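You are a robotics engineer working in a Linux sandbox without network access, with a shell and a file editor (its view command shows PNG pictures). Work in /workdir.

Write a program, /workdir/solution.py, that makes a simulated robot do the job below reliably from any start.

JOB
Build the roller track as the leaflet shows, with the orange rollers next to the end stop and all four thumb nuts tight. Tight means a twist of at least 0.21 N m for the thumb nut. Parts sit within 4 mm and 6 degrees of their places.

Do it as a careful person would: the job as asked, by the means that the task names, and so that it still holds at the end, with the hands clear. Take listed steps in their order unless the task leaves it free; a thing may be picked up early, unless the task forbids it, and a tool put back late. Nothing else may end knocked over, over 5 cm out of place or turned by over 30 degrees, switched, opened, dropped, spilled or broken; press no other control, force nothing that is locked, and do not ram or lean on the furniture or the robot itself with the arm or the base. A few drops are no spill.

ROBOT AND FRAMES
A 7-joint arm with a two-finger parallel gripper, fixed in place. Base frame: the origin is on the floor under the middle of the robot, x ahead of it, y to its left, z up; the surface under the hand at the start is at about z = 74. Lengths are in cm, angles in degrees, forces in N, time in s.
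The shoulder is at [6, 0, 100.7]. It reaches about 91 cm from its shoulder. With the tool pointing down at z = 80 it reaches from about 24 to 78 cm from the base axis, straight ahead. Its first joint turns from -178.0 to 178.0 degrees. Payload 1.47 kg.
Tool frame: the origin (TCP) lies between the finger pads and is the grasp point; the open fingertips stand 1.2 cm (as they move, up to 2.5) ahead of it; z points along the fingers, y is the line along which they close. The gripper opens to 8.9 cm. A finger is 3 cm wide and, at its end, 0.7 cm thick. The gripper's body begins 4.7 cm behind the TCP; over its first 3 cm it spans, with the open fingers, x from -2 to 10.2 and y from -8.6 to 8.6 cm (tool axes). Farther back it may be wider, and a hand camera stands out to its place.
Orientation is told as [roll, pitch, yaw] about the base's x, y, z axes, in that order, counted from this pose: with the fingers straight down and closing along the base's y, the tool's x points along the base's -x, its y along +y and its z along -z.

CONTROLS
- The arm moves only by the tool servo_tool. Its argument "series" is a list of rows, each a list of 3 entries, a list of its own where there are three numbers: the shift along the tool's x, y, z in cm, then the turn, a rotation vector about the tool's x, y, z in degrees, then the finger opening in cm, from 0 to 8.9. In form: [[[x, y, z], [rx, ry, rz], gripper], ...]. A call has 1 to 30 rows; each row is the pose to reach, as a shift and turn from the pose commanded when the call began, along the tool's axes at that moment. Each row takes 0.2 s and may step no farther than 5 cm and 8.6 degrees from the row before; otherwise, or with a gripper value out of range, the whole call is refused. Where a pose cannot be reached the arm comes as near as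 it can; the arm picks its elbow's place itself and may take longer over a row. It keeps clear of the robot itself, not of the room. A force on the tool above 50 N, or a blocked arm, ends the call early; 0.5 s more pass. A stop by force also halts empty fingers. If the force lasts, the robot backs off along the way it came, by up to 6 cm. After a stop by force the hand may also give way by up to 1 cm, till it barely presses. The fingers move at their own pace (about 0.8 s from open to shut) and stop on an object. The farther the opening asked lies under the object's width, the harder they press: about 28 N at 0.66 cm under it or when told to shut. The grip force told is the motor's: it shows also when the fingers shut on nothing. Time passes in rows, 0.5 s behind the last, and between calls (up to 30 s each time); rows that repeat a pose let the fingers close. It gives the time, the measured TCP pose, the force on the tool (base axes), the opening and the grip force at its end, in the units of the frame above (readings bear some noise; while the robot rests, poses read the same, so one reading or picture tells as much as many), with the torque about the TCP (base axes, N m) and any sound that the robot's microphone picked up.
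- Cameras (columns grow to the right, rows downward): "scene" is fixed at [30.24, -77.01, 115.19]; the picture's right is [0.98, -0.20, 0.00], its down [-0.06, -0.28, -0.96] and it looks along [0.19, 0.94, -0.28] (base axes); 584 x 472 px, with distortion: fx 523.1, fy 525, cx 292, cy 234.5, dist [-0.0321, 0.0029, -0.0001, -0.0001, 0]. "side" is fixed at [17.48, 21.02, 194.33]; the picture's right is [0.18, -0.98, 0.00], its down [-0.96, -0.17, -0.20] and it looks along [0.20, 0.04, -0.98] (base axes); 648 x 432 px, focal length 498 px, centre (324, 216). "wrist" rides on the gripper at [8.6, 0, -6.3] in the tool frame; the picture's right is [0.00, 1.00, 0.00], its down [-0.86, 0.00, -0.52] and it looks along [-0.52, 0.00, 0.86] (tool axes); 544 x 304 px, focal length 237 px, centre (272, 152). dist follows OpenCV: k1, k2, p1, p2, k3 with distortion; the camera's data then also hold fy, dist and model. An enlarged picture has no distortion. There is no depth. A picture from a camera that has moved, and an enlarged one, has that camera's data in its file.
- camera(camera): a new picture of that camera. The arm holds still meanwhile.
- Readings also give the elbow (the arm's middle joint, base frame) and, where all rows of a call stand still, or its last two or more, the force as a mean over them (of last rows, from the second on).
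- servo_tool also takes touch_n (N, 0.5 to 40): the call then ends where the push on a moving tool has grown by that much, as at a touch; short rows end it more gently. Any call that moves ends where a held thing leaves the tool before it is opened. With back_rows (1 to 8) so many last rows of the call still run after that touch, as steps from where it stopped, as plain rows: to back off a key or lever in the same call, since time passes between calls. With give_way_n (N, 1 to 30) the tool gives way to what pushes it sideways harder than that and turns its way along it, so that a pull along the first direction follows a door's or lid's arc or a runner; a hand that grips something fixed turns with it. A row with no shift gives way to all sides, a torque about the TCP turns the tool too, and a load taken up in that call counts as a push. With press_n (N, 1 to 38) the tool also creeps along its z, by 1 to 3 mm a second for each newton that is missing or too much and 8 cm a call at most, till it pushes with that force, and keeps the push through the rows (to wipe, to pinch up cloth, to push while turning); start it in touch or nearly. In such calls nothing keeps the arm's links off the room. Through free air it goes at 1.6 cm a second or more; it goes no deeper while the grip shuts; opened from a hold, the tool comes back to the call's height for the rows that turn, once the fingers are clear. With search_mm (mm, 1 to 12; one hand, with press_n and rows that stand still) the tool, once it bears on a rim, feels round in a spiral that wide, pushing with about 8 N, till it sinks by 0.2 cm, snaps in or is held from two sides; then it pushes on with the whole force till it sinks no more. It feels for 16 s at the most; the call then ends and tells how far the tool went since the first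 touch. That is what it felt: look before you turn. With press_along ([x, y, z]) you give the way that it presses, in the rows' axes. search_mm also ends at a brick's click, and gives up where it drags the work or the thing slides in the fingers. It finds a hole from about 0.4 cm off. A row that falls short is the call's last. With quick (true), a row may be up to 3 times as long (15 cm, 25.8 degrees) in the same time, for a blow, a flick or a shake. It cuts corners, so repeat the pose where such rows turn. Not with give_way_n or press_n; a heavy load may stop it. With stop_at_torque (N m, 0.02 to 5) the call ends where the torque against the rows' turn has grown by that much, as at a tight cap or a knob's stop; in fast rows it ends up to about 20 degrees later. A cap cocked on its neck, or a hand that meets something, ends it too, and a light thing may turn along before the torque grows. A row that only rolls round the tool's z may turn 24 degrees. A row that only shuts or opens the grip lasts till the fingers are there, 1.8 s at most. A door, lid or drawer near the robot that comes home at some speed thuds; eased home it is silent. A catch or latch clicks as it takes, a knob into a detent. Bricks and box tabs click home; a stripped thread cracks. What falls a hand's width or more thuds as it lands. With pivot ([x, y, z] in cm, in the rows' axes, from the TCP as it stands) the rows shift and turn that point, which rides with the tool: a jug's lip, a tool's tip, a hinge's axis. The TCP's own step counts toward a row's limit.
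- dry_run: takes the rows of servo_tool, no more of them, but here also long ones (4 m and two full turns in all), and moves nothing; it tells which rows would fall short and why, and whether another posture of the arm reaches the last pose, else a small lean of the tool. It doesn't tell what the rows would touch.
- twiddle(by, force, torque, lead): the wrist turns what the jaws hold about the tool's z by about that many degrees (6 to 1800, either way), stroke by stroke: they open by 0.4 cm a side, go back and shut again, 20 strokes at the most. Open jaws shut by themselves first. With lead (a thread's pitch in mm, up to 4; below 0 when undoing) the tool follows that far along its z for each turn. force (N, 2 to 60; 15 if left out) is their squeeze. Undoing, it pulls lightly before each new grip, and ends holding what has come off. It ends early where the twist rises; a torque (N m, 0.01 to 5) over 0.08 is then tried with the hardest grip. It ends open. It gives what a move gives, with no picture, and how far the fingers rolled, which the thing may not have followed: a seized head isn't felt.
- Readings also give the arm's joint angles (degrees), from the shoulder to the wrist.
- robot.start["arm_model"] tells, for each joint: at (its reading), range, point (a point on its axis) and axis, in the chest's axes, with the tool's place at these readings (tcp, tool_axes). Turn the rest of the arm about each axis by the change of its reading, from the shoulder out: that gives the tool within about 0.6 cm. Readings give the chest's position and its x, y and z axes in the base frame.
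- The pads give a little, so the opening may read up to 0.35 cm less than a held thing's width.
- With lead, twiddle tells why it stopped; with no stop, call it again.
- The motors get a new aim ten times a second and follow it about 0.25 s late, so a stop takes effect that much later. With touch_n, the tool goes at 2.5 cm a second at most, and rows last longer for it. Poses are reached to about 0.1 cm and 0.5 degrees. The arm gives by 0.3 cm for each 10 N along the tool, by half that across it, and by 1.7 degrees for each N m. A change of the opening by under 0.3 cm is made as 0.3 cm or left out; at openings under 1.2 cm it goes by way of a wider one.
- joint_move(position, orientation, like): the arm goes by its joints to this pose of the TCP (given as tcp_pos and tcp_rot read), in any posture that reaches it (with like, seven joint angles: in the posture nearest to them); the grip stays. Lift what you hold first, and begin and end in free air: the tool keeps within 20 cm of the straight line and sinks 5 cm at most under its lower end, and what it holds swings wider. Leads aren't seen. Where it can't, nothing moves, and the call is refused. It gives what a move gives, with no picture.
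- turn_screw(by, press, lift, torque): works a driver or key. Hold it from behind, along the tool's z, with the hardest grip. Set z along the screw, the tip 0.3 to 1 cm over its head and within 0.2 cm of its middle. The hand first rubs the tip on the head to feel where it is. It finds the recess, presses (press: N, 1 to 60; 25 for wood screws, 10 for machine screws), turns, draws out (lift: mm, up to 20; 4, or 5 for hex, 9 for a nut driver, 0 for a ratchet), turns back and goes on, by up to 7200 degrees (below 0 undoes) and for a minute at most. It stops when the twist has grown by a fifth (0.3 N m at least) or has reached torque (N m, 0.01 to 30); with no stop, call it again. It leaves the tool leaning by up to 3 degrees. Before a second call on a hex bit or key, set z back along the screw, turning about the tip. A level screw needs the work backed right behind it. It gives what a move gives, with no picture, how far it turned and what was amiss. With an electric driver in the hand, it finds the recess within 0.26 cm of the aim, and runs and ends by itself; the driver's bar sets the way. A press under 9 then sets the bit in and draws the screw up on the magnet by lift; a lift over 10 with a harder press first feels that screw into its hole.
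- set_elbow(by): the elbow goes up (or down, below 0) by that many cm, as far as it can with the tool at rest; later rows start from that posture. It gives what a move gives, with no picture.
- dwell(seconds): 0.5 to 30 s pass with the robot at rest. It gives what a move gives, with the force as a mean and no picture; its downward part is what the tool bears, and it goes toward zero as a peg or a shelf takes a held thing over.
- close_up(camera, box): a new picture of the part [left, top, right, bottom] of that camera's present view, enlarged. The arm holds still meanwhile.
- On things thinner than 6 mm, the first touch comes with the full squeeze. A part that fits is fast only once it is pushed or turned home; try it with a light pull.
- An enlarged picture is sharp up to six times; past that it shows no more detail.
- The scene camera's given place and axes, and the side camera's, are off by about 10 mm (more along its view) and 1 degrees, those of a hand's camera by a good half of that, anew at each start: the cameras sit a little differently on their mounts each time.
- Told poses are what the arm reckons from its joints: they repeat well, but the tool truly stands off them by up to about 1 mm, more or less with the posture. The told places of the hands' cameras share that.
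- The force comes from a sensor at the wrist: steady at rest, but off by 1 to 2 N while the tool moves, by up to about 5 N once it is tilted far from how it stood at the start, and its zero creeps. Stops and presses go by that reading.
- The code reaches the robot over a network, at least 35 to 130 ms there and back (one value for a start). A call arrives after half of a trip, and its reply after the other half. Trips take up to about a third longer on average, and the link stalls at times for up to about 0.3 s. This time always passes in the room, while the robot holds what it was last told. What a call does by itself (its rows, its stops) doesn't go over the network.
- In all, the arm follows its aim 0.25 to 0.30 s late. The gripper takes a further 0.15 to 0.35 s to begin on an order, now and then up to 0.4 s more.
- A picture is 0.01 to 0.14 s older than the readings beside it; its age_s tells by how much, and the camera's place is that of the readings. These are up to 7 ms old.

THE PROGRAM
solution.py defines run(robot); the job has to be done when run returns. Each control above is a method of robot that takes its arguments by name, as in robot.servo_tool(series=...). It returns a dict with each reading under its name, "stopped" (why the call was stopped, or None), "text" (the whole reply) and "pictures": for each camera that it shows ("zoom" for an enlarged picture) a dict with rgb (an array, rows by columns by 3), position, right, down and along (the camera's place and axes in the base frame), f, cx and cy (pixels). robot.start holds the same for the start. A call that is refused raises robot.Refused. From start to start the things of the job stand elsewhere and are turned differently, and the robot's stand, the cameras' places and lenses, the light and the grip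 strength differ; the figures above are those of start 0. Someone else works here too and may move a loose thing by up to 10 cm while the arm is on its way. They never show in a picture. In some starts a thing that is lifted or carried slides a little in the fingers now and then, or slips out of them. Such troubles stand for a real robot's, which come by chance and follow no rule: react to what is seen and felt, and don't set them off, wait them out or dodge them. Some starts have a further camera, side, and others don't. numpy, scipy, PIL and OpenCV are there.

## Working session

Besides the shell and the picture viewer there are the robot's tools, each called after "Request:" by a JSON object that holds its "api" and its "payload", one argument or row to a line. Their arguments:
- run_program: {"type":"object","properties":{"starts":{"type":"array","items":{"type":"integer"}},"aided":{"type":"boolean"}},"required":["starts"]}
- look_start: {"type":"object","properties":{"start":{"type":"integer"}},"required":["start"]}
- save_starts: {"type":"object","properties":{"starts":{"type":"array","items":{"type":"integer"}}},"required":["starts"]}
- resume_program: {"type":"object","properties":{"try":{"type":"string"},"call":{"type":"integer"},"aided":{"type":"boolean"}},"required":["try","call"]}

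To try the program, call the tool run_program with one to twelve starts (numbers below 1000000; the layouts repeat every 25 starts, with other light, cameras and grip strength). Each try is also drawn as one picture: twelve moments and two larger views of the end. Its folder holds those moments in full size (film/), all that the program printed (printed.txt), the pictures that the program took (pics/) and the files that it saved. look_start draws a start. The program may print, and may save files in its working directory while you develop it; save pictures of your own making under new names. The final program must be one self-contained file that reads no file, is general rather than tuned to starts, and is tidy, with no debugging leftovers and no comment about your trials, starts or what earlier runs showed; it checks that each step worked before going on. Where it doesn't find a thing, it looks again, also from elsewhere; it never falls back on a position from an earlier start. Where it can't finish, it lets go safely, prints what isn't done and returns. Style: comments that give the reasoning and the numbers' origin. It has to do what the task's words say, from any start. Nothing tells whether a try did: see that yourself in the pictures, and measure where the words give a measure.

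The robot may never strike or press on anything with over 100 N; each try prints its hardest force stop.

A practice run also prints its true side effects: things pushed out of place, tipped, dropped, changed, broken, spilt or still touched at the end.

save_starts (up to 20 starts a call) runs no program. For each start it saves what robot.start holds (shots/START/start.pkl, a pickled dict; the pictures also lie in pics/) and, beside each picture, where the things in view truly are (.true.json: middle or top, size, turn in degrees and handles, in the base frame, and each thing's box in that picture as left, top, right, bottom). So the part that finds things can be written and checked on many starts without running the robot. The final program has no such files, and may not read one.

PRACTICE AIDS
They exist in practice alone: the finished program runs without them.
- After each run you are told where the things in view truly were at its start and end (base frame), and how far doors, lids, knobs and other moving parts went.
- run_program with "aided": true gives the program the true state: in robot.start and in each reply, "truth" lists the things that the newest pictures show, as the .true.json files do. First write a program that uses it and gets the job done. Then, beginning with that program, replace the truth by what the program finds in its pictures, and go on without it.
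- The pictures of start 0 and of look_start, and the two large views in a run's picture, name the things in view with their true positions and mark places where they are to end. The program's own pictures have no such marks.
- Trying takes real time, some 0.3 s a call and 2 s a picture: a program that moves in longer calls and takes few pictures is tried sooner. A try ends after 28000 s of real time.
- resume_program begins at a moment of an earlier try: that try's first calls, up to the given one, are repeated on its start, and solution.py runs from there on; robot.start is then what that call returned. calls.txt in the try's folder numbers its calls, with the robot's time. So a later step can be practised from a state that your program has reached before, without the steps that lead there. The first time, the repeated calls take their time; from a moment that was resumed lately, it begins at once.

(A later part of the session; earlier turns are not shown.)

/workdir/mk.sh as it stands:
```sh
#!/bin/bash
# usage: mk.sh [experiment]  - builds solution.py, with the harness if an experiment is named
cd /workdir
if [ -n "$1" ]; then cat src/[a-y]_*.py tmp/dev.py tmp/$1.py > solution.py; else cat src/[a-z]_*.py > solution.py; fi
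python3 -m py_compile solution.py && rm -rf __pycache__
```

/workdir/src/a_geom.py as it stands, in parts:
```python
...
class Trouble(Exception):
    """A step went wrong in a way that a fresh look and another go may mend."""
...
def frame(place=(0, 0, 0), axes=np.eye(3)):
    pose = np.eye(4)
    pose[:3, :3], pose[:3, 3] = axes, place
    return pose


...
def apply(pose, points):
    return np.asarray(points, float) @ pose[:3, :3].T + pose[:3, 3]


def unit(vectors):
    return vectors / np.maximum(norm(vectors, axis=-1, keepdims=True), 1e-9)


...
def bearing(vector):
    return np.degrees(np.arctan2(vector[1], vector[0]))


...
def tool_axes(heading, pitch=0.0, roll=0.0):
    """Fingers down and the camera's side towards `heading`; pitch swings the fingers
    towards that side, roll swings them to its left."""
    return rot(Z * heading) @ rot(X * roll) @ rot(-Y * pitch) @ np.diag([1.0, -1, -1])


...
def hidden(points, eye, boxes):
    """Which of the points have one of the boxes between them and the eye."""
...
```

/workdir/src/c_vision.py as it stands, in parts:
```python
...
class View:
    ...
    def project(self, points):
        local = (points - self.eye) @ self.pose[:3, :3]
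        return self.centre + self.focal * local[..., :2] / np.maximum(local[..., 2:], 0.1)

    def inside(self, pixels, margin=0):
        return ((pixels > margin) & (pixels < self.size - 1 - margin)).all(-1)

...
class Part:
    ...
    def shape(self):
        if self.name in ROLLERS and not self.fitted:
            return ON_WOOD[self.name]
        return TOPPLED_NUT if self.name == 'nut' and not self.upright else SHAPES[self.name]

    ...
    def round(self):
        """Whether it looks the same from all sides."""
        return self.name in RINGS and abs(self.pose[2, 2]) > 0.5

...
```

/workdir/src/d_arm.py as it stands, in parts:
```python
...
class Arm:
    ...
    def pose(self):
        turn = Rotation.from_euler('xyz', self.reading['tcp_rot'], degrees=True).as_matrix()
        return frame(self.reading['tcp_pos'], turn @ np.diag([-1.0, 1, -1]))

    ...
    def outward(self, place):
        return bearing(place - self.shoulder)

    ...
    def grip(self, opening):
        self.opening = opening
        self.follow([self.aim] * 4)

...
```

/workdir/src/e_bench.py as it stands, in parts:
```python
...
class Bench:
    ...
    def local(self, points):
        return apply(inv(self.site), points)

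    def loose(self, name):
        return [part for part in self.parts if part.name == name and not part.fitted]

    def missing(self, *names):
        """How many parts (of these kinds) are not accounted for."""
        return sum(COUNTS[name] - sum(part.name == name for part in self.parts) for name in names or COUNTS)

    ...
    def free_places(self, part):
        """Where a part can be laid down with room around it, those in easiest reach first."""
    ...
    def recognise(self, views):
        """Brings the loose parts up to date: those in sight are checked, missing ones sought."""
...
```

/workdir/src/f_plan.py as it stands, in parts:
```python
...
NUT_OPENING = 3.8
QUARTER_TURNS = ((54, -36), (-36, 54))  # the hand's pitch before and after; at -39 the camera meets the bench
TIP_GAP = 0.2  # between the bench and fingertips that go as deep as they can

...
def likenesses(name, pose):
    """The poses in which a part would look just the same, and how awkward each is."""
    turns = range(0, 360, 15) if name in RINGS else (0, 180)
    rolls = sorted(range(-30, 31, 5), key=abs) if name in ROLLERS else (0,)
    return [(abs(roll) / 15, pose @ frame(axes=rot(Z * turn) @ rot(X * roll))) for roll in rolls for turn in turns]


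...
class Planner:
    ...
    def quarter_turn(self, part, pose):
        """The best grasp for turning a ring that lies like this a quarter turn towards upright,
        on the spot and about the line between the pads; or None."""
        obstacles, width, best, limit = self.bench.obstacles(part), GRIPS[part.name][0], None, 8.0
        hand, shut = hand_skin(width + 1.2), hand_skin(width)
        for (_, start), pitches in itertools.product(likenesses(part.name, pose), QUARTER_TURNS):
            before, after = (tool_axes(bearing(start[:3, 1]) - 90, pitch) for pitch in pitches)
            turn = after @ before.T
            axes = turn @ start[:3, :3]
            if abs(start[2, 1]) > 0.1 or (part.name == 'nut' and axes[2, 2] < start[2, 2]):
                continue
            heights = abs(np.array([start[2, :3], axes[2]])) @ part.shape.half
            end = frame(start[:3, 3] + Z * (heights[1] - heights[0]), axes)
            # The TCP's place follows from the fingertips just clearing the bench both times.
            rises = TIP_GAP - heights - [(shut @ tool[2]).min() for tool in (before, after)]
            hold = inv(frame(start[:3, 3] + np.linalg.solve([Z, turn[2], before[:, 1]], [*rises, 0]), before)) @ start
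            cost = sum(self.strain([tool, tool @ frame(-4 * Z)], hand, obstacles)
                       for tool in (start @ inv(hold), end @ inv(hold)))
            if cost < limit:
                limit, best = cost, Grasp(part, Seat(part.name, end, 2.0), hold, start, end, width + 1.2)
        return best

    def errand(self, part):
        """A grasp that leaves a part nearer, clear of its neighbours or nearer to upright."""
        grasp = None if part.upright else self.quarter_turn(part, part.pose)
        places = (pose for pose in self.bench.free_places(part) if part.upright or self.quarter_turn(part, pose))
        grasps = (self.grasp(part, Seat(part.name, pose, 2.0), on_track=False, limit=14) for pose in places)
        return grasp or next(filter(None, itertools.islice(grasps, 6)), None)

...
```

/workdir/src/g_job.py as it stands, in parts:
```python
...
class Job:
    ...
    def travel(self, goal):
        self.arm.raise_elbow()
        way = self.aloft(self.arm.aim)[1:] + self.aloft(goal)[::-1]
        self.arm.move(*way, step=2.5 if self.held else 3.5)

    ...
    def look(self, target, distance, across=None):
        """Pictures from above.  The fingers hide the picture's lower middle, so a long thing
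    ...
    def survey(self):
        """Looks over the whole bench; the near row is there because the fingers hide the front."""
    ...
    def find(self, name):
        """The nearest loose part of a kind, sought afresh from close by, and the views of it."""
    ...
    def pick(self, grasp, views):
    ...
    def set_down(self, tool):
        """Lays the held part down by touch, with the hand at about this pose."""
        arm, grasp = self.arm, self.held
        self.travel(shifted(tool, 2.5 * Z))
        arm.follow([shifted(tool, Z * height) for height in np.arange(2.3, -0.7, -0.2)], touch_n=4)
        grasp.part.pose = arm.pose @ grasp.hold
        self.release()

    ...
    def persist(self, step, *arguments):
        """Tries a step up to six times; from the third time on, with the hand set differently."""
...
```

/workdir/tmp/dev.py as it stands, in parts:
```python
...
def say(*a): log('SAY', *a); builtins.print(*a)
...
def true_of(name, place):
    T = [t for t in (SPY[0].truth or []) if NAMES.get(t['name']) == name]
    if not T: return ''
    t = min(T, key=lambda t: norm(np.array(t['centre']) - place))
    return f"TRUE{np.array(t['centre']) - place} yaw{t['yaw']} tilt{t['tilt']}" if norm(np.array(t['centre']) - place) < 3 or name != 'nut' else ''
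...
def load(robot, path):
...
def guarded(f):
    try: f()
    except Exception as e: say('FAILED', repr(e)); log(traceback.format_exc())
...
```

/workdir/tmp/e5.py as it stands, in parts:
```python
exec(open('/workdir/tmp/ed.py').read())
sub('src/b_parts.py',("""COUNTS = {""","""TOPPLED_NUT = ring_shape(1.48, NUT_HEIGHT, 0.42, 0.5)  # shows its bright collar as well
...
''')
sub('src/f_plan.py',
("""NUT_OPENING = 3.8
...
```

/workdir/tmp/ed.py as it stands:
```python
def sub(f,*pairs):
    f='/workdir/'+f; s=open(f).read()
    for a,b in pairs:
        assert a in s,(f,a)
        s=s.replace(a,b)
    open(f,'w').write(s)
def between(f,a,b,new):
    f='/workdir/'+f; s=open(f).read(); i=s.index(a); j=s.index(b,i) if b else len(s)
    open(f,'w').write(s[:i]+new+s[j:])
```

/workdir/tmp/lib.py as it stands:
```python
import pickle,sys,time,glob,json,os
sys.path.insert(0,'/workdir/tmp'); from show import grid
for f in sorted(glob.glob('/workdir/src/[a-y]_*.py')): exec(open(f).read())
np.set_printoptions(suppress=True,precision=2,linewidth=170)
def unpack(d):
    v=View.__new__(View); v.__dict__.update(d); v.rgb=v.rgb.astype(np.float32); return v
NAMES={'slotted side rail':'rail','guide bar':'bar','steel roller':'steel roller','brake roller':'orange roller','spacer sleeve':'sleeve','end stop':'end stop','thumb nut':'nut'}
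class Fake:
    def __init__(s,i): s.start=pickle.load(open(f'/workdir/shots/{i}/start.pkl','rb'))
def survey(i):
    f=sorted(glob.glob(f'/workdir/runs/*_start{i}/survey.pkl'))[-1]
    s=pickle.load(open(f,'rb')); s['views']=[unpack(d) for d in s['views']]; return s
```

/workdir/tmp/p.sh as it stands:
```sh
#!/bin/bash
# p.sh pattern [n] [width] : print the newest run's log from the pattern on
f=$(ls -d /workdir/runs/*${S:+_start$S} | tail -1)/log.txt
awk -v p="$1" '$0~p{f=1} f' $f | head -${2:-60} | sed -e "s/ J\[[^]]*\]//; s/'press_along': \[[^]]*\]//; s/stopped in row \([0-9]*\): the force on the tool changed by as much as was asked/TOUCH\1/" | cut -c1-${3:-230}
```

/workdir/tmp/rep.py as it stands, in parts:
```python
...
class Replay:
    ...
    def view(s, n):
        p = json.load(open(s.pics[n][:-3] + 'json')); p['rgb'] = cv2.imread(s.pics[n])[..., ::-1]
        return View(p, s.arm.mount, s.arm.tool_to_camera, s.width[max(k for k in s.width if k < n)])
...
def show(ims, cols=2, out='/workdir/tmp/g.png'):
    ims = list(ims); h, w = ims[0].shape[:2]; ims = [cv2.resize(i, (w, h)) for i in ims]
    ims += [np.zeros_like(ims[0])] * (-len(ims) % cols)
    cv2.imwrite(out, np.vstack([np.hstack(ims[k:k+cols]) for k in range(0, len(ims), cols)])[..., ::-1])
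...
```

```bash
cd /workdir && tmp/p.sh "RECOGNISE" 400 190 | grep -v "close_\|servo 30\|set_e" | awk '/ERRAND/{n=14} n>0{print; n--}' | head -90; ls runs/034_start36/ov_0[78]*h[ao]* | xargs -n1 basename | tr '\n' ' '
```

```text
ERRAND nut (np.float64(-1.0), np.float64(-0.0), array([  2.49, -17.78,   0.  ]), array([  2.49, -17.78,   0.68])) cpu1.0
  #718 t1477 servo 26  p[  6.35 -17.83   5.53] F[0.1, 0.7, 0.0] M[-0.06, -0.01, 0.0] w4.07 g0.0 
MEASURE nut loose [ 0.01 -0.06  0.  ] [0. 0. 0.] q0.94 
  #720 t1479 servo 4  p[  6.03 -17.72   5.19] F[-0.1, 0.6, -0.4] M[-0.02, -0.03, -0.02] w4.07 g0.0 
  #721 t1482 servo 12 {'touch_n': 5} p[  3.97 -17.76   2.33] F[-0.3, 0.6, 0.0] M[-0.06, -0.05, -0.03] w4.07 g0.1 
  #722 t1484 servo 4  p[  4.08 -17.68   2.51] F[0.4, -0.6, 3.5] M[0.05, -0.08, -0.06] w0.0 g22.3 
SAY [722] Trouble: the nut is not in the fingers
  #723 t1486 servo 4  p[  4.08 -17.69   2.52] F[-0.4, 0.3, -0.2] M[-0.01, -0.06, -0.05] w0.6 g0.0 
  #724 t1488 servo 7  p[  6.32 -17.81   5.61] F[-0.2, 0.5, -0.1] M[-0.04, -0.04, -0.03] w0.6 g0.1 
  #726 t1496 servo 1  p[36.03 -0.   34.04] F[-0.2, 0.5, -0.5] M[-0.08, -0.09, -0.11] w0.81 g0.1 
  #731 t1500 servo 20  p[-0.04 -0.15 34.22] F[-0.2, 1.0, -0.5] M[-0.14, -0.09, -0.14] w0.81 g0.1 
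  #736 t1505 servo 20  p[-36.05  -0.05  34.13] F[-0.3, 0.6, -0.1] M[-0.09, -0.06, -0.12] w0.81 g0.1 
  #743 t1511 servo 16  p[-32.1  -21.04  34.19] F[-0.2, 0.3, 0.1] M[-0.05, -0.03, -0.08] w0.81 g0.0 
  #749 t1517 servo 19  p[ -0.1  -23.13  34.2 ] F[-0.3, 0.4, -0.3] M[-0.06, -0.08, -0.1] w0.81 g0.1 
ERRAND nut (np.float64(-1.0), np.float64(-0.0), array([  1.54, -17.64,   0.  ]), array([  1.54, -17.64,   0.68])) cpu0.9
  #770 t1568 servo 24  p[ -3.37 -17.64   4.5 ] F[-0.2, 0.6, 0.3] M[-0.01, -0.04, 0.04] w4.07 g0.0 
MEASURE nut loose [-0.01 -0.02  0.  ] [0. 0. 0.] q0.98 
  #772 t1570 servo 4  p[ -2.9  -17.56   4.29] F[-0.6, 0.8, 0.0] M[-0.07, -0.07, 0.08] w4.07 g0.0 
  #773 t1572 servo 12 {'touch_n': 5} p[ -0.08 -17.63   2.14] F[-0.2, 0.5, 0.0] M[-0.04, -0.03, 0.04] w4.07 g0.0 
  #774 t1574 servo 4  p[ -0.08 -17.63   2.14] F[-0.2, 0.8, -0.2] M[-0.09, -0.04, 0.04] w0.0 g17.5 
SAY [774] Trouble: the nut is not in the fingers
  #775 t1576 servo 4  p[ -0.08 -17.63   2.14] F[-0.3, 0.8, -0.1] M[-0.08, -0.04, 0.04] w0.6 g0.0 
  #776 t1578 servo 7  p[ -3.36 -17.69   4.5 ] F[-0.3, 0.8, -0.1] M[-0.08, -0.05, 0.05] w0.6 g0.0 
  #779 t1586 servo 24  p[-1.11 -3.81 40.13] F[-0.3, 0.7, 0.1] M[-0.1, -0.05, -0.1] w0.81 g0.1 
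  #780 t1590 joint 0  p[-1.11 -3.81 40.17] F[0.0, 0.5, -0.2] M[-0.08, -0.03, -0.1] w0.81 g0.1 
  #781 t1591 servo 4  p[-1.1  -3.8  40.15] F[0.0, 0.6, -0.1] M[-0.08, -0.03, -0.1] w0.81 g0.1 
  #782 t1596 servo 20  p[35.97  0.01 34.12] F[-0.3, 0.3, -0.1] M[-0.05, -0.06, -0.09] w0.81 g0.0 
  #787 t1600 servo 20  p[-0.08 -0.07 34.14] F[-0.1, 0.4, -0.5] M[-0.06, -0.07, -0.1] w0.81 g0.1 
ERRAND nut (np.float64(-1.0), np.float64(-1.0), array([  3.76, -17.85,   0.  ]), array([ 24., -20.,   0.])) cpu2.0
  #824 t1662 servo 18  p[  3.75 -17.88   5.9 ] F[-0.1, 1.0, -0.1] M[-0.14, -0.02, -0.01] w4.07 g0.1 
MEASURE nut loose [-0.02 -0.01  0.  ] [0. 0. 0.] q0.95 
  #826 t1664 servo 4  p[  3.81 -17.78   5.41] F[-0.2, 0.7, 0.0] M[-0.1, -0.03, 0.0] w4.07 g0.1 
  #827 t1667 servo 12 {'touch_n': 5} p[  3.77 -17.85   1.88] F[-0.4, 0.3, -0.1] M[-0.03, -0.06, 0.0] w4.07 g0.1 
  #828 t1669 servo 4  p[  3.78 -17.85   1.88] F[-0.4, 0.5, 0.3] M[-0.05, -0.05, 0.0] w2.88 g27.8 
INSPECT nut [-0.08 -0.04  0.13] [-0.1  -0.11 -0.  ] q0.66 
  #830 t1674 servo 23  p[ 24.   -19.93   4.22] F[-0.4, 0.5, -0.5] M[-0.06, -0.07, 0.0] w2.88 g28.4 
  #831 t1678 servo 15 {'touch_n': 4} p[ 24.03 -19.94   1.87] F[-0.3, 0.5, 0.1] M[-0.06, -0.04, 0.0] w2.88 g27.7 TOUCH15
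  #832 t1680 servo 4  p[ 24.03 -19.94   1.87] F[-0.2, 0.6, -0.2] M[-0.07, -0.02, 0.0] w3.47 g0.1 
  #833 t1682 servo 7  p[ 23.99 -19.96   5.85] F[-0.4, 0.9, -0.6] M[-0.12, -0.07, -0.01] w3.47 g0.0 
  #834 t1686 servo 17  p[  6.29 -16.99  13.92] F[-0.4, 0.7, -0.1] M[-0.1, -0.07, -0.05] w4.07 g0.0 
RECOGNISE 19 cpu3.8
PLAN nut at [  6.94 -15.94   0.  ] p5 tip[ 0.1   0.   -0.39] r0/0 sw75/-31 o4.1 cpu1.1
ERRAND nut (np.float64(-1.0), np.float64(-0.0), array([ 23.99, -19.87,   0.  ]), array([ 23.99, -19.87,   0.68])) cpu1.5
  #943 t1984 servo 21  p[ 19.09 -19.9    4.47] F[-0.4, 0.8, 0.1] M[-0.07, -0.06, 0.06] w4.07 g0.1 
MEASURE nut loose [-0.04 -0.    0.  ] [0. 0. 0.] q0.97 
  #945 t1985 servo 4  p[ 19.47 -19.87   4.13] F[-0.2, 0.9, 0.0] M[-0.08, -0.03, 0.03] w4.07 g0.0 
  #946 t1988 servo 12 {'touch_n': 5} p[ 22.32 -19.82   2.13] F[-0.3, 1.6, 0.0] M[-0.14, -0.04, 0.04] w4.07 g0.0 
  #947 t1990 servo 4  p[ 22.32 -19.84   2.15] F[0.2, 0.9, 1.0] M[-0.11, -0.04, 0.03] w2.81 g28.2 
INSPECT nut [-0.08  0.08  0.1 ] [ 0.04  0.31 -0.  ] q0.88 
  #949 t1997 servo 29  p[ 26.15 -19.85   4.85] F[0.0, 0.9, -0.3] M[-0.08, -0.02, -0.01] w2.76 g27.9 
  #950 t2000 servo 15 {'touch_n': 4} p[ 26.14 -19.85   2.4 ] F[-0.3, 1.0, 0.5] M[-0.08, -0.05, -0.03] w2.76 g27.9 TOUCH14
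  #951 t2002 servo 4  p[ 26.14 -19.86   2.4 ] F[-0.3, 1.0, -0.2] M[-0.09, -0.05, -0.04] w3.47 g0.1 
  #952 t2004 servo 7  p[ 28.5  -19.9    5.62] F[0.0, 1.1, -0.2] M[-0.1, -0.01, -0.02] w3.47 g0.0 
  #953 t2009 servo 24  p[ 23.   -20.65  14.65] F[-0.1, 1.0, -0.2] M[-0.16, -0.02, -0.05] w4.07 g0.1 
RECOGNISE 19 cpu2.7
ERRAND nut (np.float64(0.0), np.float64(1.0), array([ 23.84, -19.67,   0.68]), array([ 23.84, -19.67,   0.  ])) cpu1.0
  #958 t2018 servo 21  p[ 18.28 -19.83   4.47] F[0.0, 1.1, -0.1] M[-0.12, -0.01, 0.01] w4.07 g0.0 
MEASURE nut loose [ 0.   -0.04  0.01] [-0.05  0.    0.  ] q0.92 
  #960 t2019 servo 4  p[ 18.73 -19.71   4.19] F[0.0, 0.7, 0.2] M[-0.04, -0.01, 0.01] w4.07 g0.1 
  #961 t2022 servo 12 {'touch_n': 5} p[ 21.5  -19.71   2.18] F[-0.1, 0.9, -0.1] M[-0.11, -0.01, 0.01] w4.07 g0.1 
  #962 t2024 servo 4  p[ 21.5  -19.71   2.18] F[0.2, 1.0, 0.1] M[-0.12, 0.0, -0.01] w2.76 g27.2 
INSPECT nut [-0.14  0.04 -0.06] [ 0.33  0.05 -0.  ] q0.96 
  #965 t2032 servo 29  p[ 25.27 -19.66   4.85] F[-0.1, 0.9, -0.3] M[-0.09, -0.03, -0.01] w2.76 g27.7 
  #966 t2035 servo 15 {'touch_n': 4} p[ 25.34 -19.59   2.39] F[-0.4, 1.1, 0.9] M[-0.08, -0.05, -0.04] w2.76 g28.2 TOUCH15
  #967 t2037 servo 4  p[ 25.34 -19.59   2.39] F[-0.5, 0.6, 0.1] M[-0.07, -0.08, -0.05] w3.47 g0.2 
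  #968 t2039 servo 7  p[ 27.69 -19.53   5.6 ] F[-0.2, 0.6, 0.1] M[-0.07, -0.03, -0.02] w3.47 g0.1 
  #969 t2044 servo 23  p[ 22.87 -20.44  13.95] F[-0.4, 0.9, 0.1] M[-0.13, -0.07, -0.04] w4.07 g0.1 
RECOGNISE 19 cpu3.8
PLAN nut at [ 23.65 -19.59   0.  ] p-0 tip[ 0.    0.   -0.53] r0/0 sw4/-57 o4.1 cpu0.2
ov_0719_hover.jpg ov_0771_hover.jpg ov_0825_hover.jpg ov_0829_hand.jpg ov_0840_hover.jpg ov_0844_hand.jpg ov_0847_hand.jpg ov_0850_hand.jpg 
```

```bash
cd /workdir && python3 - <<'EOF'
exec(open('/workdir/tmp/ed.py').read())
sub('src/f_plan.py',("""QUARTER_TURNS = ((54, -36), (-36, 54))  # the hand's pitch before and after; at -39 the camera meets the bench
""","""QUARTER_TURN = (54, -36)  # the hand's pitch before and after; at -39 the camera meets the bench
"""),
("""        for (_, start), pitches in itertools.product(likenesses(part.name, pose), QUARTER_TURNS):
            before, after = (tool_axes(bearing(start[:3, 1]) - 90, pitch) for pitch in pitches)
""","""        for _, start in likenesses(part.name, pose):
            before, after = (tool_axes(bearing(start[:3, 1]) - 90, pitch) for pitch in QUARTER_TURN)
"""),
("""            heights = abs(np.array([start[2, :3], axes[2]])) @ part.shape.half
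            end = frame(start[:3, 3] + Z * (heights[1] - heights[0]), axes)
            # The TCP's place follows from the fingertips just clearing the bench both times.
""","""            # The TCP's place follows from the fingertips just clearing the bench both times.  Ending
            # 0.5 high lets the pads reach that much further, across the ring's middle.
            heights = abs(np.array([start[2, :3], axes[2]])) @ part.shape.half + [0, 0.5]
            end = frame(start[:3, 3] + Z * (heights[1] - heights[0]), axes)
"""))
EOF
grep -n "==== sleeve" -A1 runs/033_start34/log.txt | head -2
cat > tmp/x2.py <<'EOF'
def run(robot):
    job = load(robot, '/workdir/runs/033_start34/state_SS.pkl')
    arm, bench = job.arm, job.bench
    def stand(name):
        for _ in range(6):
            part, views = job.find(name)
            say('FOUND', name, bench.local(part.place), round(part.pose[2,2]), true_of(name, part.place))
            if part.upright: return part, views
            grasp = job.planner.errand(part)
            job.pick(grasp, views); job.set_down(grasp.end @ inv(grasp.hold))
        raise Trouble('no')
    def topple(name, pitch):
        part, views = job.persist(stand, name)
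        job.pick(job.planner.grasp(part, [s for s in bench.seats if s.name == name][0]), views)
        spot = bench.free_places(part)[0][:3, 3] + Z * 6
        job.travel(frame(spot, tool_axes(arm.outward(spot) + 40, pitch)))
        arm.grip(5); job.held = None; bench.parts.remove(part); arm.reading = arm.robot.dwell(seconds=2)
        for p in bench.loose(name): p.fitted = True
        bench.recognise(job.look(spot - Z * 6, 30))
        if bench.missing(): say('survey'); job.survey()
    def go():
        for name, pitch in (('sleeve', 55), ('sleeve', 40), ('sleeve', 55), ('nut', 55), ('nut', 45), ('nut', 30), ('nut', 58), ('nut', 15)):
            say('---', name, pitch); topple(name, pitch); job.persist(stand, name)
    guarded(go)
EOF
S=$(grep "==== sleeve" -A1 runs/033_start34/log.txt | grep STATE | head -1 | cut -d' ' -f2); sed -i "s/_SS/_$S/" tmp/x2.py; echo $S; ./mk.sh x2
```

```text
224:==== sleeve [-15.    8.5   5.1]
225-STATE 253
253
```

Request:
{"api": "resume_program", "payload": {
  "try": "033_start34",
  "call": 253,
  "aided": true
}}

```text
start 34: the program ran to its end; ended at 476 s after 8 calls; force stops 0; side effects: none; picture: runs/035_start34/film.png
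truly, at the start (base frame, cm): slotted side rail middle [60.7, 12.1, 75.8], turned 1.0 degrees; guide bar middle [65.2, 43.5, 74.8], turned 13.0 degrees; slotted side rail middle [62.7, 19.6, 75.8], turned 0.0 degrees; guide bar middle [54.8, 32.6, 74.8], turned -179.0 degrees; steel roller middle [47.3, -43.0, 76.2], turned 0.0 degrees; steel roller middle [58.0, -42.5, 76.2], turned 0.0 degrees; steel roller middle [63.4, -42.2, 76.2], turned 0.0 degrees; steel roller middle [74.2, -41.7, 76.2], turned 0.0 degrees; brake roller middle [52.6, -42.8, 76.2], turned 0.0 degrees; brake roller middle [68.8, -41.9, 76.2], turned 0.0 degrees; spacer sleeve middle [46.1, -10.7, 75.5], turned -143.0 degrees; spacer sleeve middle [74.1, 26.4, 75.5], turned -170.0 degrees; spacer sleeve middle [58.1, -29.8, 75.5], turned 133.0 degrees; spacer sleeve middle [40.7, -6.0, 75.5], turned -50.0 degrees; end stop middle [43.8, -21.1, 77.1], turned -174.0 degrees; thumb nut middle [40.7, 13.2, 74.8], turned 167.0 degrees
truly, at the end (base frame, cm): slotted side rail middle [72.1, -9.0, 76.6], turned -90.0 degrees; guide bar middle [65.2, 43.5, 74.8], turned 13.0 degrees; slotted side rail middle [55.0, -9.0, 76.6], turned -90.0 degrees; guide bar middle [54.8, 32.6, 74.8], turned -179.0 degrees; steel roller middle [63.4, 2.5, 77.5], turned -90.0 degrees; steel roller middle [63.6, -2.1, 77.5], turned -90.0 degrees; steel roller middle [63.5, -6.7, 77.5], turned -90.0 degrees; steel roller middle [63.5, -11.3, 77.5], turned -90.0 degrees; brake roller middle [63.5, -15.9, 77.5], turned -90.0 degrees; brake roller middle [63.5, -20.5, 77.5], turned -90.0 degrees; spacer sleeve middle [46.1, -10.7, 75.5], turned -143.0 degrees; spacer sleeve middle [74.1, 26.4, 75.5], turned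 -170.0 degrees; spacer sleeve middle [58.1, -29.8, 75.5], turned 133.0 degrees; spacer sleeve middle [38.8, -13.9, 75.5], turned -47.0 degrees; end stop middle [63.6, -24.0, 77.9], turned -90.0 degrees; thumb nut middle [40.7, 13.2, 74.8], turned 167.0 degrees
--- sleeve 55
FOUND sleeve [ -2.97 -22.78   0.7 ] 1 TRUE[-0.08 -0.04  0.05] yaw-50.0 tilt0
FAILED Trouble('the sleeve is no longer where it was')
```

```bash
cd /workdir && sed -i "s/say('---', name, pitch); topple(name, pitch);/say('---', name, pitch); job.persist(topple, name, pitch);/" tmp/x2.py && ./mk.sh x2
```

```text
(no output)
```

Request:
{"api": "resume_program", "payload": {
  "try": "033_start34",
  "call": 253,
  "aided": true
}}

```text
start 34: the program ran to its end; ended at 1050 s after 319 calls; force stops 0; side effects: none; picture: runs/036_start34/film.png
truly, at the start (base frame, cm): slotted side rail middle [60.7, 12.1, 75.8], turned 1.0 degrees; guide bar middle [65.2, 43.5, 74.8], turned 13.0 degrees; slotted side rail middle [62.7, 19.6, 75.8], turned 0.0 degrees; guide bar middle [54.8, 32.6, 74.8], turned -179.0 degrees; steel roller middle [47.3, -43.0, 76.2], turned 0.0 degrees; steel roller middle [58.0, -42.5, 76.2], turned 0.0 degrees; steel roller middle [63.4, -42.2, 76.2], turned 0.0 degrees; steel roller middle [74.2, -41.7, 76.2], turned 0.0 degrees; brake roller middle [52.6, -42.8, 76.2], turned 0.0 degrees; brake roller middle [68.8, -41.9, 76.2], turned 0.0 degrees; spacer sleeve middle [46.1, -10.7, 75.5], turned -143.0 degrees; spacer sleeve middle [74.1, 26.4, 75.5], turned -170.0 degrees; spacer sleeve middle [58.1, -29.8, 75.5], turned 133.0 degrees; spacer sleeve middle [40.7, -6.0, 75.5], turned -50.0 degrees; end stop middle [43.8, -21.1,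 77.1], turned -174.0 degrees; thumb nut middle [40.7, 13.2, 74.8], turned 167.0 degrees
truly, at the end (base frame, cm): slotted side rail middle [72.1, -9.0, 76.6], turned -90.0 degrees; guide bar middle [65.2, 43.5, 74.8], turned 13.0 degrees; slotted side rail middle [55.0, -9.0, 76.6], turned -90.0 degrees; guide bar middle [54.8, 32.6, 74.8], turned -179.0 degrees; steel roller middle [63.4, 2.5, 77.5], turned -90.0 degrees; steel roller middle [63.6, -2.1, 77.5], turned -90.0 degrees; steel roller middle [63.5, -6.7, 77.5], turned -90.0 degrees; steel roller middle [63.5, -11.3, 77.5], turned -90.0 degrees; brake roller middle [63.5, -15.9, 77.5], turned -90.0 degrees; brake roller middle [63.5, -20.5, 77.5], turned -90.0 degrees; spacer sleeve middle [46.1, -10.7, 75.5], turned -143.0 degrees; spacer sleeve middle [74.1, 26.4, 75.5], turned -170.0 degrees; spacer sleeve middle [58.1, -29.8, 75.5], turned 133.0 degrees; spacer sleeve middle [37.6, -30.9, 75.5], turned -125.0 degrees; end stop middle [63.6, -24.0, 77.9], turned -90.0 degrees; thumb nut middle [40.7, 13.2, 74.8], turned 167.0 degrees
--- sleeve 55
FOUND sleeve [ -2.97 -22.78   0.7 ] 1 TRUE[-0.07 -0.04  0.05] yaw-50.0 tilt0
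[261] Trouble: the sleeve is no longer where it was
FOUND sleeve [  4.88 -24.67   0.7 ] 1 TRUE[-0.09 -0.08  0.05] yaw-47.0 tilt0
FOUND sleeve [ 26.4  -27.01   0.2 ] 0 TRUE[-0.07  0.04 -0.05] yaw-78.0 tilt90
FOUND sleeve [ 26.49 -27.03   0.7 ] 1 TRUE[-0.05  0.03  0.05] yaw-146.0 tilt180
--- sleeve 40
FOUND sleeve [ 26.5  -27.02   0.7 ] 1 TRUE[-0.05  0.04  0.05] yaw-146.0 tilt180
FOUND sleeve [ 20.29 -24.12   0.2 ] 0 TRUE[-0.05  0.02 -0.05] yaw-157.0 tilt90
solution.py:1703: RuntimeWarning: invalid value encountered in arcsin
  log(f"PLAN {part.name} at {s.bench.local(part.place)} p{np.degrees(np.arcsin(t[2,0])):.0f} tip{apply(t,[0,0,2.5])} r{np.degrees(np.arcsin(g.start[2,1])):.0f}/{np.degrees(np.arcsin(g.end[2,1])):.0f} sw{a.swing(g.start@t):.0f}/{a.swing(g.end@t):.0f} o{g.opening} cpu{CPU[0]:.1f}")
FOUND sleeve [-27.02 -11.02   0.2 ] 0 TRUE[-0.02 -0.1  -0.05] yaw-90.0 tilt90
FOUND sleeve [-27.08 -10.88   0.7 ] 1 TRUE[-0.05 -0.16  0.05] yaw-68.0 tilt0
--- sleeve 55
FOUND sleeve [-27.06 -10.86   0.7 ] 1 TRUE[-0.08 -0.14  0.05] yaw-68.0 tilt0
FOUND sleeve [ 21.92 -25.74   0.2 ] 0 TRUE[-0.13  0.05 -0.05] yaw-102.0 tilt90
FOUND sleeve [ 21.98 -25.87   0.7 ] 1 TRUE[-0.1   0.01  0.05] yaw-125.0 tilt180
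--- nut 55
FOUND nut [ -8.63 -21.1    0.  ] 1 
FOUND nut [-35.13 -14.32   0.  ] 1 
--- nut 45
FOUND nut [-35.1 -14.3   0. ] 1 
FOUND nut [-33.62  -8.92   0.  ] -1 
FOUND nut [-33.63  -8.93   0.68] 0 
FOUND nut [-33.69  -8.95   0.  ] 1 
--- nut 30
FOUND nut [-33.69  -8.94   0.  ] 1 
FOUND nut [-28.22 -10.23   0.  ] 1 
--- nut 58
FOUND nut [-28.2  -10.23   0.  ] 1 
FOUND nut [ 14.23 -11.09   0.  ] 1 
--- nut 15
FOUND nut [ 14.23 -11.09   0.  ] 1 
FAILED AttributeError("'NoneType' object has no attribute 'part'")
```

```bash
cd /workdir && cat > tmp/t48.py <<'EOF'
exec(open('/workdir/tmp/rep.py').read())
ims=[]
for run in ('031_start25','033_start28','033_start34','033_start36'):
    r=Replay(run); n=r.states[0][1]; job=r.job(n); b=job.bench
    V=[r.view(k) for k in [k for k in sorted(r.pics) if k<=n][-24:]]
    g=np.stack(np.meshgrid(np.arange(-75,75,.25),np.arange(40,-45,-.25)),-1); pts=apply(b.site,np.dstack([g,np.full(g.shape[:2],-.8)]))
    tot=np.zeros((*g.shape[:2],3)); W=np.zeros(g.shape[:2])+1e-9
    for v in V:
        px=v.project(pts); w=v.inside(px)*unit(v.eye-pts)[...,2]**8*~hidden(pts.reshape(-1,3),v.eye,v.fingers).reshape(W.shape)
        tot+=w[...,None]*cv2.remap(v.rgb,px.astype(np.float32),None,1); W+=w
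    im=(tot/W[...,None]).astype(np.uint8).copy(); cv2.rectangle(im,(60,40),(540,270),(255,0,255),1); ims.append(im)
show(ims)
EOF
python3 tmp/t48.py
```

```text
(no output)
```

View /workdir/tmp/g.png

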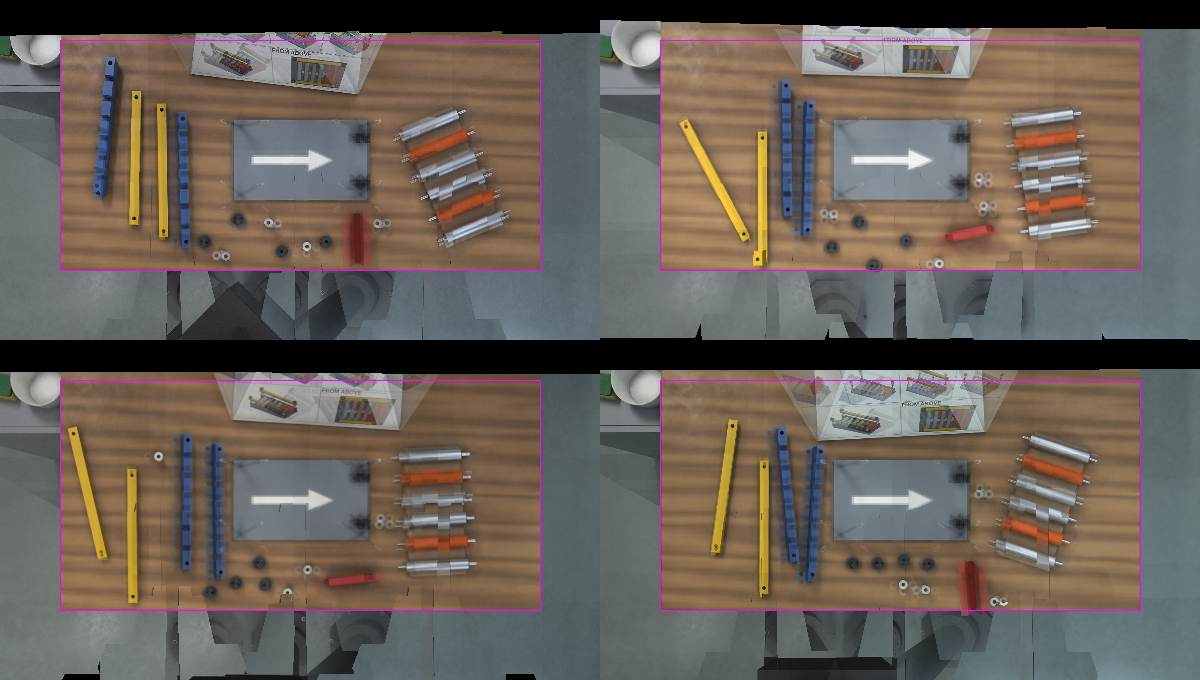

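```bash
cd /workdir && ls && wc -l src/* && cat mk.sh
```

```text
mk.sh
pics
runs
shots
solution.py
src
start0
tmp
  127 src/a_geom.py
  188 src/b_parts.py
  316 src/c_vision.py
  195 src/d_arm.py
  180 src/e_bench.py
  208 src/f_plan.py
  422 src/g_job.py
    4 src/z_main.py
 1640 total
#!/bin/bash
# usage: mk.sh [experiment]  - builds solution.py, with the harness if an experiment is named
cd /workdir
if [ -n "$1" ]; then cat src/[a-y]_*.py tmp/dev.py tmp/$1.py > solution.py; else cat src/[a-z]_*.py > solution.py; fi
python3 -m py_compile solution.py && rm -rf __pycache__
```

```bash
cd /workdir && cat src/a_geom.py src/b_parts.py
```

```text
"""Builds the roller track in the leaflet's order: rails, steel rollers, orange rollers,
end stop, sleeves, guide bars, thumb nuts.

Everything is measured with the wrist camera.  Its mount is first calibrated on the base
plate; then each part is found by colour, located by fitting its edges, measured again in
the fingers just before it goes in, and checked by touch and by sight once it is in.
Lengths are in cm, angles in degrees, forces in N, torques in N m.
"""
import itertools
from contextlib import suppress

import cv2
import numpy as np
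from scipy.ndimage import gaussian_filter1d
from scipy.optimize import least_squares
from scipy.spatial.transform import Rotation

X, Y, Z = np.eye(3)
inv = np.linalg.inv
norm = np.linalg.norm


class Trouble(Exception):
    """A step went wrong in a way that a fresh look and another go may mend."""


# ---------------------------------------------------------------- poses (4 x 4 matrices)

def rot(vector):
    return Rotation.from_rotvec(np.array(vector, float), degrees=True).as_matrix()


def rotvec(matrix):
    return Rotation.from_matrix(matrix).as_rotvec(degrees=True)


def frame(place=(0, 0, 0), axes=np.eye(3)):
    pose = np.eye(4)
    pose[:3, :3], pose[:3, 3] = axes, place
    return pose


def shifted(pose, by):
    return frame(pose[:3, 3] + by, pose[:3, :3])


def turned(pose, vector, pivot):
    turn = rot(vector)
    return frame(pivot - turn @ pivot, turn) @ pose


def apply(pose, points):
    return np.asarray(points, float) @ pose[:3, :3].T + pose[:3, 3]


def unit(vectors):
    return vectors / np.maximum(norm(vectors, axis=-1, keepdims=True), 1e-9)


def wrap(angle):
    return (angle + 180) % 360 - 180


def bearing(vector):
    return np.degrees(np.arctan2(vector[1], vector[0]))


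def angle_between(a, b):
    return np.degrees(np.arccos(np.clip(unit(a) @ unit(b), -1, 1)))


def gap(a, b):
    """Distance and angle between two poses."""
    return norm(a[:3, 3] - b[:3, 3]), norm(rotvec(a[:3, :3].T @ b[:3, :3]))


def tool_axes(heading, pitch=0.0, roll=0.0):
    """Fingers down and the camera's side towards `heading`; pitch swings the fingers
    towards that side, roll swings them to its left."""
    return rot(Z * heading) @ rot(X * roll) @ rot(-Y * pitch) @ np.diag([1.0, -1, -1])


# ---------------------------------------------------------------- boxes: (pose, half sizes)

def box(x0, x1, y0, y1, z0, z1):
    low, high = np.array([x0, y0, z0], float), np.array([x1, y1, z1], float)
    return frame((low + high) / 2), abs(high - low) / 2


def placed(pose, boxes):
    return [(pose @ own, half) for own, half in boxes]


def skin(boxes, step=0.7):
    """Points all over the faces of the boxes."""
    points = []
    for pose, half in boxes:
        grid = np.meshgrid(*[np.linspace(-h, h, int(np.ceil(2 * h / step)) + 1) for h in half])
        grid = np.stack(grid, -1).reshape(-1, 3)
        points.append(apply(pose, grid[(abs(grid) > half - 1e-6).any(1)]))
    return np.vstack(points)


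def clearances(points, boxes, enough=1.0):
    """The least distance from the points to each box (below 0 inside), up to `enough`."""
    result = np.full(len(boxes), enough)
    low, high = points.min(0) - enough, points.max(0) + enough
    for k, (pose, half) in enumerate(boxes):
        extent = abs(pose[:3, :3]) @ half
        if (pose[:3, 3] + extent > low).all() and (pose[:3, 3] - extent < high).all():
            near = points[points[:, 2] < pose[2, 3] + extent[2] + enough]
            out = abs((near - pose[:3, 3]) @ pose[:3, :3]) - half
            result[k] = (norm(np.maximum(out, 0), axis=1) + np.minimum(out.max(1), 0)).min(initial=enough)
    return result


def hidden(points, eye, boxes):
    """Which of the points have one of the boxes between them and the eye."""
    result = np.zeros(len(points), bool)
    for pose, half in boxes:
        start = (eye - pose[:3, 3]) @ pose[:3, :3]
        way = (points - eye) @ pose[:3, :3] + 1e-12
        a, b = (-half - start) / way, (half - start) / way
        enter, leave = np.minimum(a, b).max(1), np.maximum(a, b).min(1)
        result |= (enter < leave) & (enter < 0.995) & (leave > 0)
    return result


# ---------------------------------------------------------------- the kit and the hand
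# All sizes are the kit's own, measured in enlarged pictures.  A part's frame has its origin
# in the part's middle, x along a long part and z up.  The plate's frame lies in the middle
# of its top face, with x along the arrow.

PLATE_THICKNESS = 0.8
STUD_X, STUD_Y, STUD_HEIGHT = 15.0, 8.5, 9.9
STUDS = [(x, y) for y in (STUD_Y, -STUD_Y) for x in (-STUD_X, STUD_X)]
SLOTS = 4.6 * (np.arange(6) - 2.5)
RAIL_HEIGHT, SLEEVE_HEIGHT, BAR_HEIGHT, NUT_HEIGHT, STOP_HEIGHT = 3.6, 3.0, 1.6, 1.6, 6.2
ROLLER_RADIUS, ROLLER_AXIS_HEIGHT = 1.35, 2.7
TRAY_THICKNESS = 0.8
LEAN = rot(-X * 30)  # of the leaflet, which stands behind the plate
ARROW = [(-12, -0.9), (2, -0.9), (2, -2.7), (8, 0), (2, 2.7), (2, 0.9), (-12, 0.9)]


class Shape:
    """The edges by which a thing is located, as sample points with their tangents and the
    normals of the two faces that meet there."""

    def __init__(self, half, core, shiny=False):
        self.half, self.shiny = np.array(half, float), shiny
        self.enough = 0.35 if shiny else 0.48  # share of edges; even from afar a true part shows 0.1 more
        self.core = [(frame(), np.array(core, float))]  # solid: it hides the edges behind it
        self.samples = np.zeros((0, 4, 3))
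        self.cylinders = []

    def add(self, *columns):
        self.samples = np.concatenate([self.samples, np.stack(np.broadcast_arrays(*columns), 1)])

    def line(self, a, b, face, other, count=None):
        a, b = np.array(a, float), np.array(b, float)
        share = np.linspace(0.15, 0.85, count or int(np.clip(norm(b - a), 6, 24)))
        self.add(a + share[:, None] * (b - a), unit(b - a), face, other)

    def circle(self, middle, face, radius, rim=False, count=24):
        """A circle on a face: a hole's mouth, or with `rim` the end of a cylinder."""
        angle = np.linspace(0, 2 * np.pi, count, endpoint=False)[:, None]
        out = np.cos(angle) * Y + np.sin(angle) * np.cross(face, Y)
        self.add(middle + radius * out, np.cross(face, out), face, out if rim else face)

    def block(self, middle=(0, 0, 0), top=True):
        for along in range(3):
            for i, j in itertools.product((-1, 1), repeat=2):
                face, other = i * np.eye(3)[along - 1], j * np.eye(3)[along - 2]
                if top or max(face[2], other[2]) < 1:
                    centre, way = middle + (face + other) * self.half, np.eye(3)[along] * self.half
                    self.line(centre - way, centre + way, face, other)

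    def cylinder(self, a, b, radius, count):
        self.cylinders.append((np.array(a, float), np.array(b, float), radius, count))

    def include(self, other, pose):
        point, *directions = other.samples.transpose(1, 0, 2)
        self.add(apply(pose, point), *(np.array(directions) @ pose[:3, :3].T))
        self.cylinders += [(apply(pose, a), apply(pose, b), *rest) for a, b, *rest in other.cylinders]
        self.core += placed(pose, other.core)

    def edges(self, pose, eye, screens):
        """Points and tangents of the edges that the eye sees, in the thing's own frame."""
        own_eye = apply(inv(pose), eye)
        point, tangent, face, other = self.samples.transpose(1, 0, 2)
        sight = unit(own_eye - point)
        facing = np.maximum((face * sight).sum(1), (other * sight).sum(1)) > 0.03
        points, tangents = [point[facing]], [tangent[facing]]
        for a, b, radius, count in self.cylinders:  # a cylinder's outline depends on the eye
            axis = unit(b - a)
            across = own_eye - a - (own_eye - a) @ axis * axis
            if norm(across) > 1.5 * radius:
                sine = radius / norm(across)
                for side in (-1, 1):
                    out = sine * unit(across) + side * np.sqrt(1 - sine ** 2) * np.cross(axis, unit(across))
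                    points.append(a + np.linspace(0.1, 0.9, count)[:, None] * (b - a) + radius * out)
                    tangents.append(np.tile(axis, (count, 1)))
        points, tangents = np.vstack(points), np.vstack(tangents)
        seen = ~hidden(apply(pose, points), eye, list(screens) + placed(pose, self.core))
        return points[seen], tangents[seen]


def plate_shape():
    shape = Shape((17, 10, PLATE_THICKNESS / 2), (0, 0, 0))
    shape.block(middle=-Z * PLATE_THICKNESS / 2)
    for a, b in zip(ARROW, ARROW[1:] + ARROW[:1]):
        shape.line((*a, 0.02), (*b, 0.02), Z, Z, count=20)
    for x, y in STUDS:
        shape.cylinder((x, y, 0), (x, y, STUD_HEIGHT), 0.4, 12)
    return shape


def leaflet_shape():
    """The foot of the leaflet, which is 42 wide, and the lower part of its sides."""
    shape, face = Shape((21, 0, 0), (0, 0, 0)), LEAN @ -Y
    shape.line(-28 * X, 28 * X, face, face, count=40)  # its samples span the middle 70 %
    for end in (21 * X, -21 * X):
        shape.line(end, end + LEAN @ Z * 9, face, face, count=20)
    return shape


def rail_shape():
    top = RAIL_HEIGHT / 2
    shape = Shape((16.5, 1.0, top), (16.4, 0.9, top - 0.1))
    shape.block(top=False)
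    # The top is a row of teeth; with its chamfers a slot is 1.4 wide.
    for a, b in zip([-16.5, *(SLOTS + 0.7)], [*(SLOTS - 0.7), 16.5]):
        for side in (-1, 1):
            shape.line((a, side, top), (b, side, top), Z, side * Y)
        for x in (a, b):
            shape.line((x, -1, top), (x, 1, top), Z, Z)
    for x, face in itertools.product((-STUD_X, STUD_X), (Z, -Z)):
        shape.circle(x * X + top * face, face, 0.46)
    return shape


def bar_shape():
    shape = Shape((16.5, 1.1, BAR_HEIGHT / 2), (16.4, 1.0, 0.7))
    shape.block()
    for x, face in itertools.product((-STUD_X, STUD_X), (Z, -Z)):
        shape.circle(x * X + BAR_HEIGHT / 2 * face, face, 0.46)
    return shape


def stop_shape():
    shape = Shape((6.0, 0.8, STOP_HEIGHT / 2), (5.9, 0.7, 3.0))
    shape.block()
    return shape


def roller_shape(axle=0.4, body=1.39, shiny=False):
    shape = Shape((9.3, ROLLER_RADIUS, ROLLER_RADIUS), (7.2, 0.9, 0.9), shiny)
    shape.cylinder(-7.1 * X, 7.1 * X, body, 16)
    for end in (X, -X):
        shape.circle(7.1 * end, end, 1.39, rim=True)
        shape.circle(7.3 * end, end, 1.1, rim=True)  # the chamfer ends at the black bearing
        shape.cylinder(7.5 * end, 9.2 * end, axle, 8)
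        shape.circle(9.3 * end, end, axle, rim=True, count=12)
    return shape


def ring_shape(radius, height, bore, collar=0.0):
    """A sleeve, or a nut's head, which stands on a narrow collar."""
    shape = Shape((radius, radius, height / 2), (0.65 * radius, 0.65 * radius, height / 2 - collar - 0.1))
    top, bottom = Z * height / 2, Z * (collar - height / 2)
    shape.cylinder(bottom, top, radius, 8)
    for middle, face in ((top, Z), (bottom, -Z)):
        shape.circle(middle, face, radius, rim=True, count=36)
        shape.circle(middle, face, bore)
    return shape


PLATE, LEAFLET = plate_shape(), leaflet_shape()
# Bright steel mirrors the wood along its outline, so on the bench it looks 0.1 slimmer.
ON_WOOD = {'steel roller': roller_shape(0.3, 1.29, True), 'orange roller': roller_shape(0.3, 1.39, True)}
SHAPES = {'rail': rail_shape(), 'steel roller': roller_shape(), 'orange roller': roller_shape(),
          'end stop': stop_shape(), 'sleeve': ring_shape(1.0, SLEEVE_HEIGHT, 0.44),
          'bar': bar_shape(), 'nut': ring_shape(1.48, NUT_HEIGHT, 0.42, 0.5)}
TOPPLED_NUT = ring_shape(1.48, NUT_HEIGHT, 0.42, 0.5)  # shows its bright collar as well
TOPPLED_NUT.include(ring_shape(0.79, 0.5, 0.42), frame(-0.55 * Z))
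COUNTS = {'rail': 2, 'steel roller': 4, 'orange roller': 2, 'end stop': 1, 'sleeve': 4,
          'bar': 2, 'nut': 4}
RINGS = ('sleeve', 'nut')
ROLLERS = ('steel roller', 'orange roller')


def fingertip(opening):
    """How far the tips stand ahead of the TCP: the fingers swing on links 5.5 long."""
    return np.sqrt(5.5 ** 2 - (opening / 2 - 0.9) ** 2) - 3.0


def finger_boxes(opening):
    tip, boxes = fingertip(opening), []
    for side in (-1, 1):
        pad = side * opening / 2
        boxes += [box(-1.6, 1.6, pad, pad + side * 0.7, tip - 0.9, tip),
                  box(-1.6, 1.6, pad, pad + side * 1.35, tip - 4.0, tip - 0.9),
                  box(-1.6, 1.6, pad, pad + side * 2.3, tip - 5.0, tip - 4.0),
                  box(-1.2, 1.2, pad, pad + side * 3.6, tip - 6.0, tip - 5.0),
                  box(-1.0, 1.0, pad, pad + side * 5.1, tip - 9.0, tip - 6.0)]
    return boxes


HAND = [box(-2.7, 2.7, -5.2, 5.2, -8.0, -4.7), box(-3.8, 3.8, -5.2, 5.2, -15.0, -8.0),
        box(7.5, 11.8, -1.5, 1.5, -10.8, -5.8),  # the camera
        box(3.0, 8.6, -0.7, 0.7, -13.0, -8.5),  # its stalk
        box(-6.0, -3.0, -2.5, 2.5, -12.5, -8.2),  # the box on the other side
        box(-5.0, 5.0, -5.0, 5.0, -28.0, -15.0)]  # the wrist

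HAND_SKIN = skin(HAND, 1.2)
```

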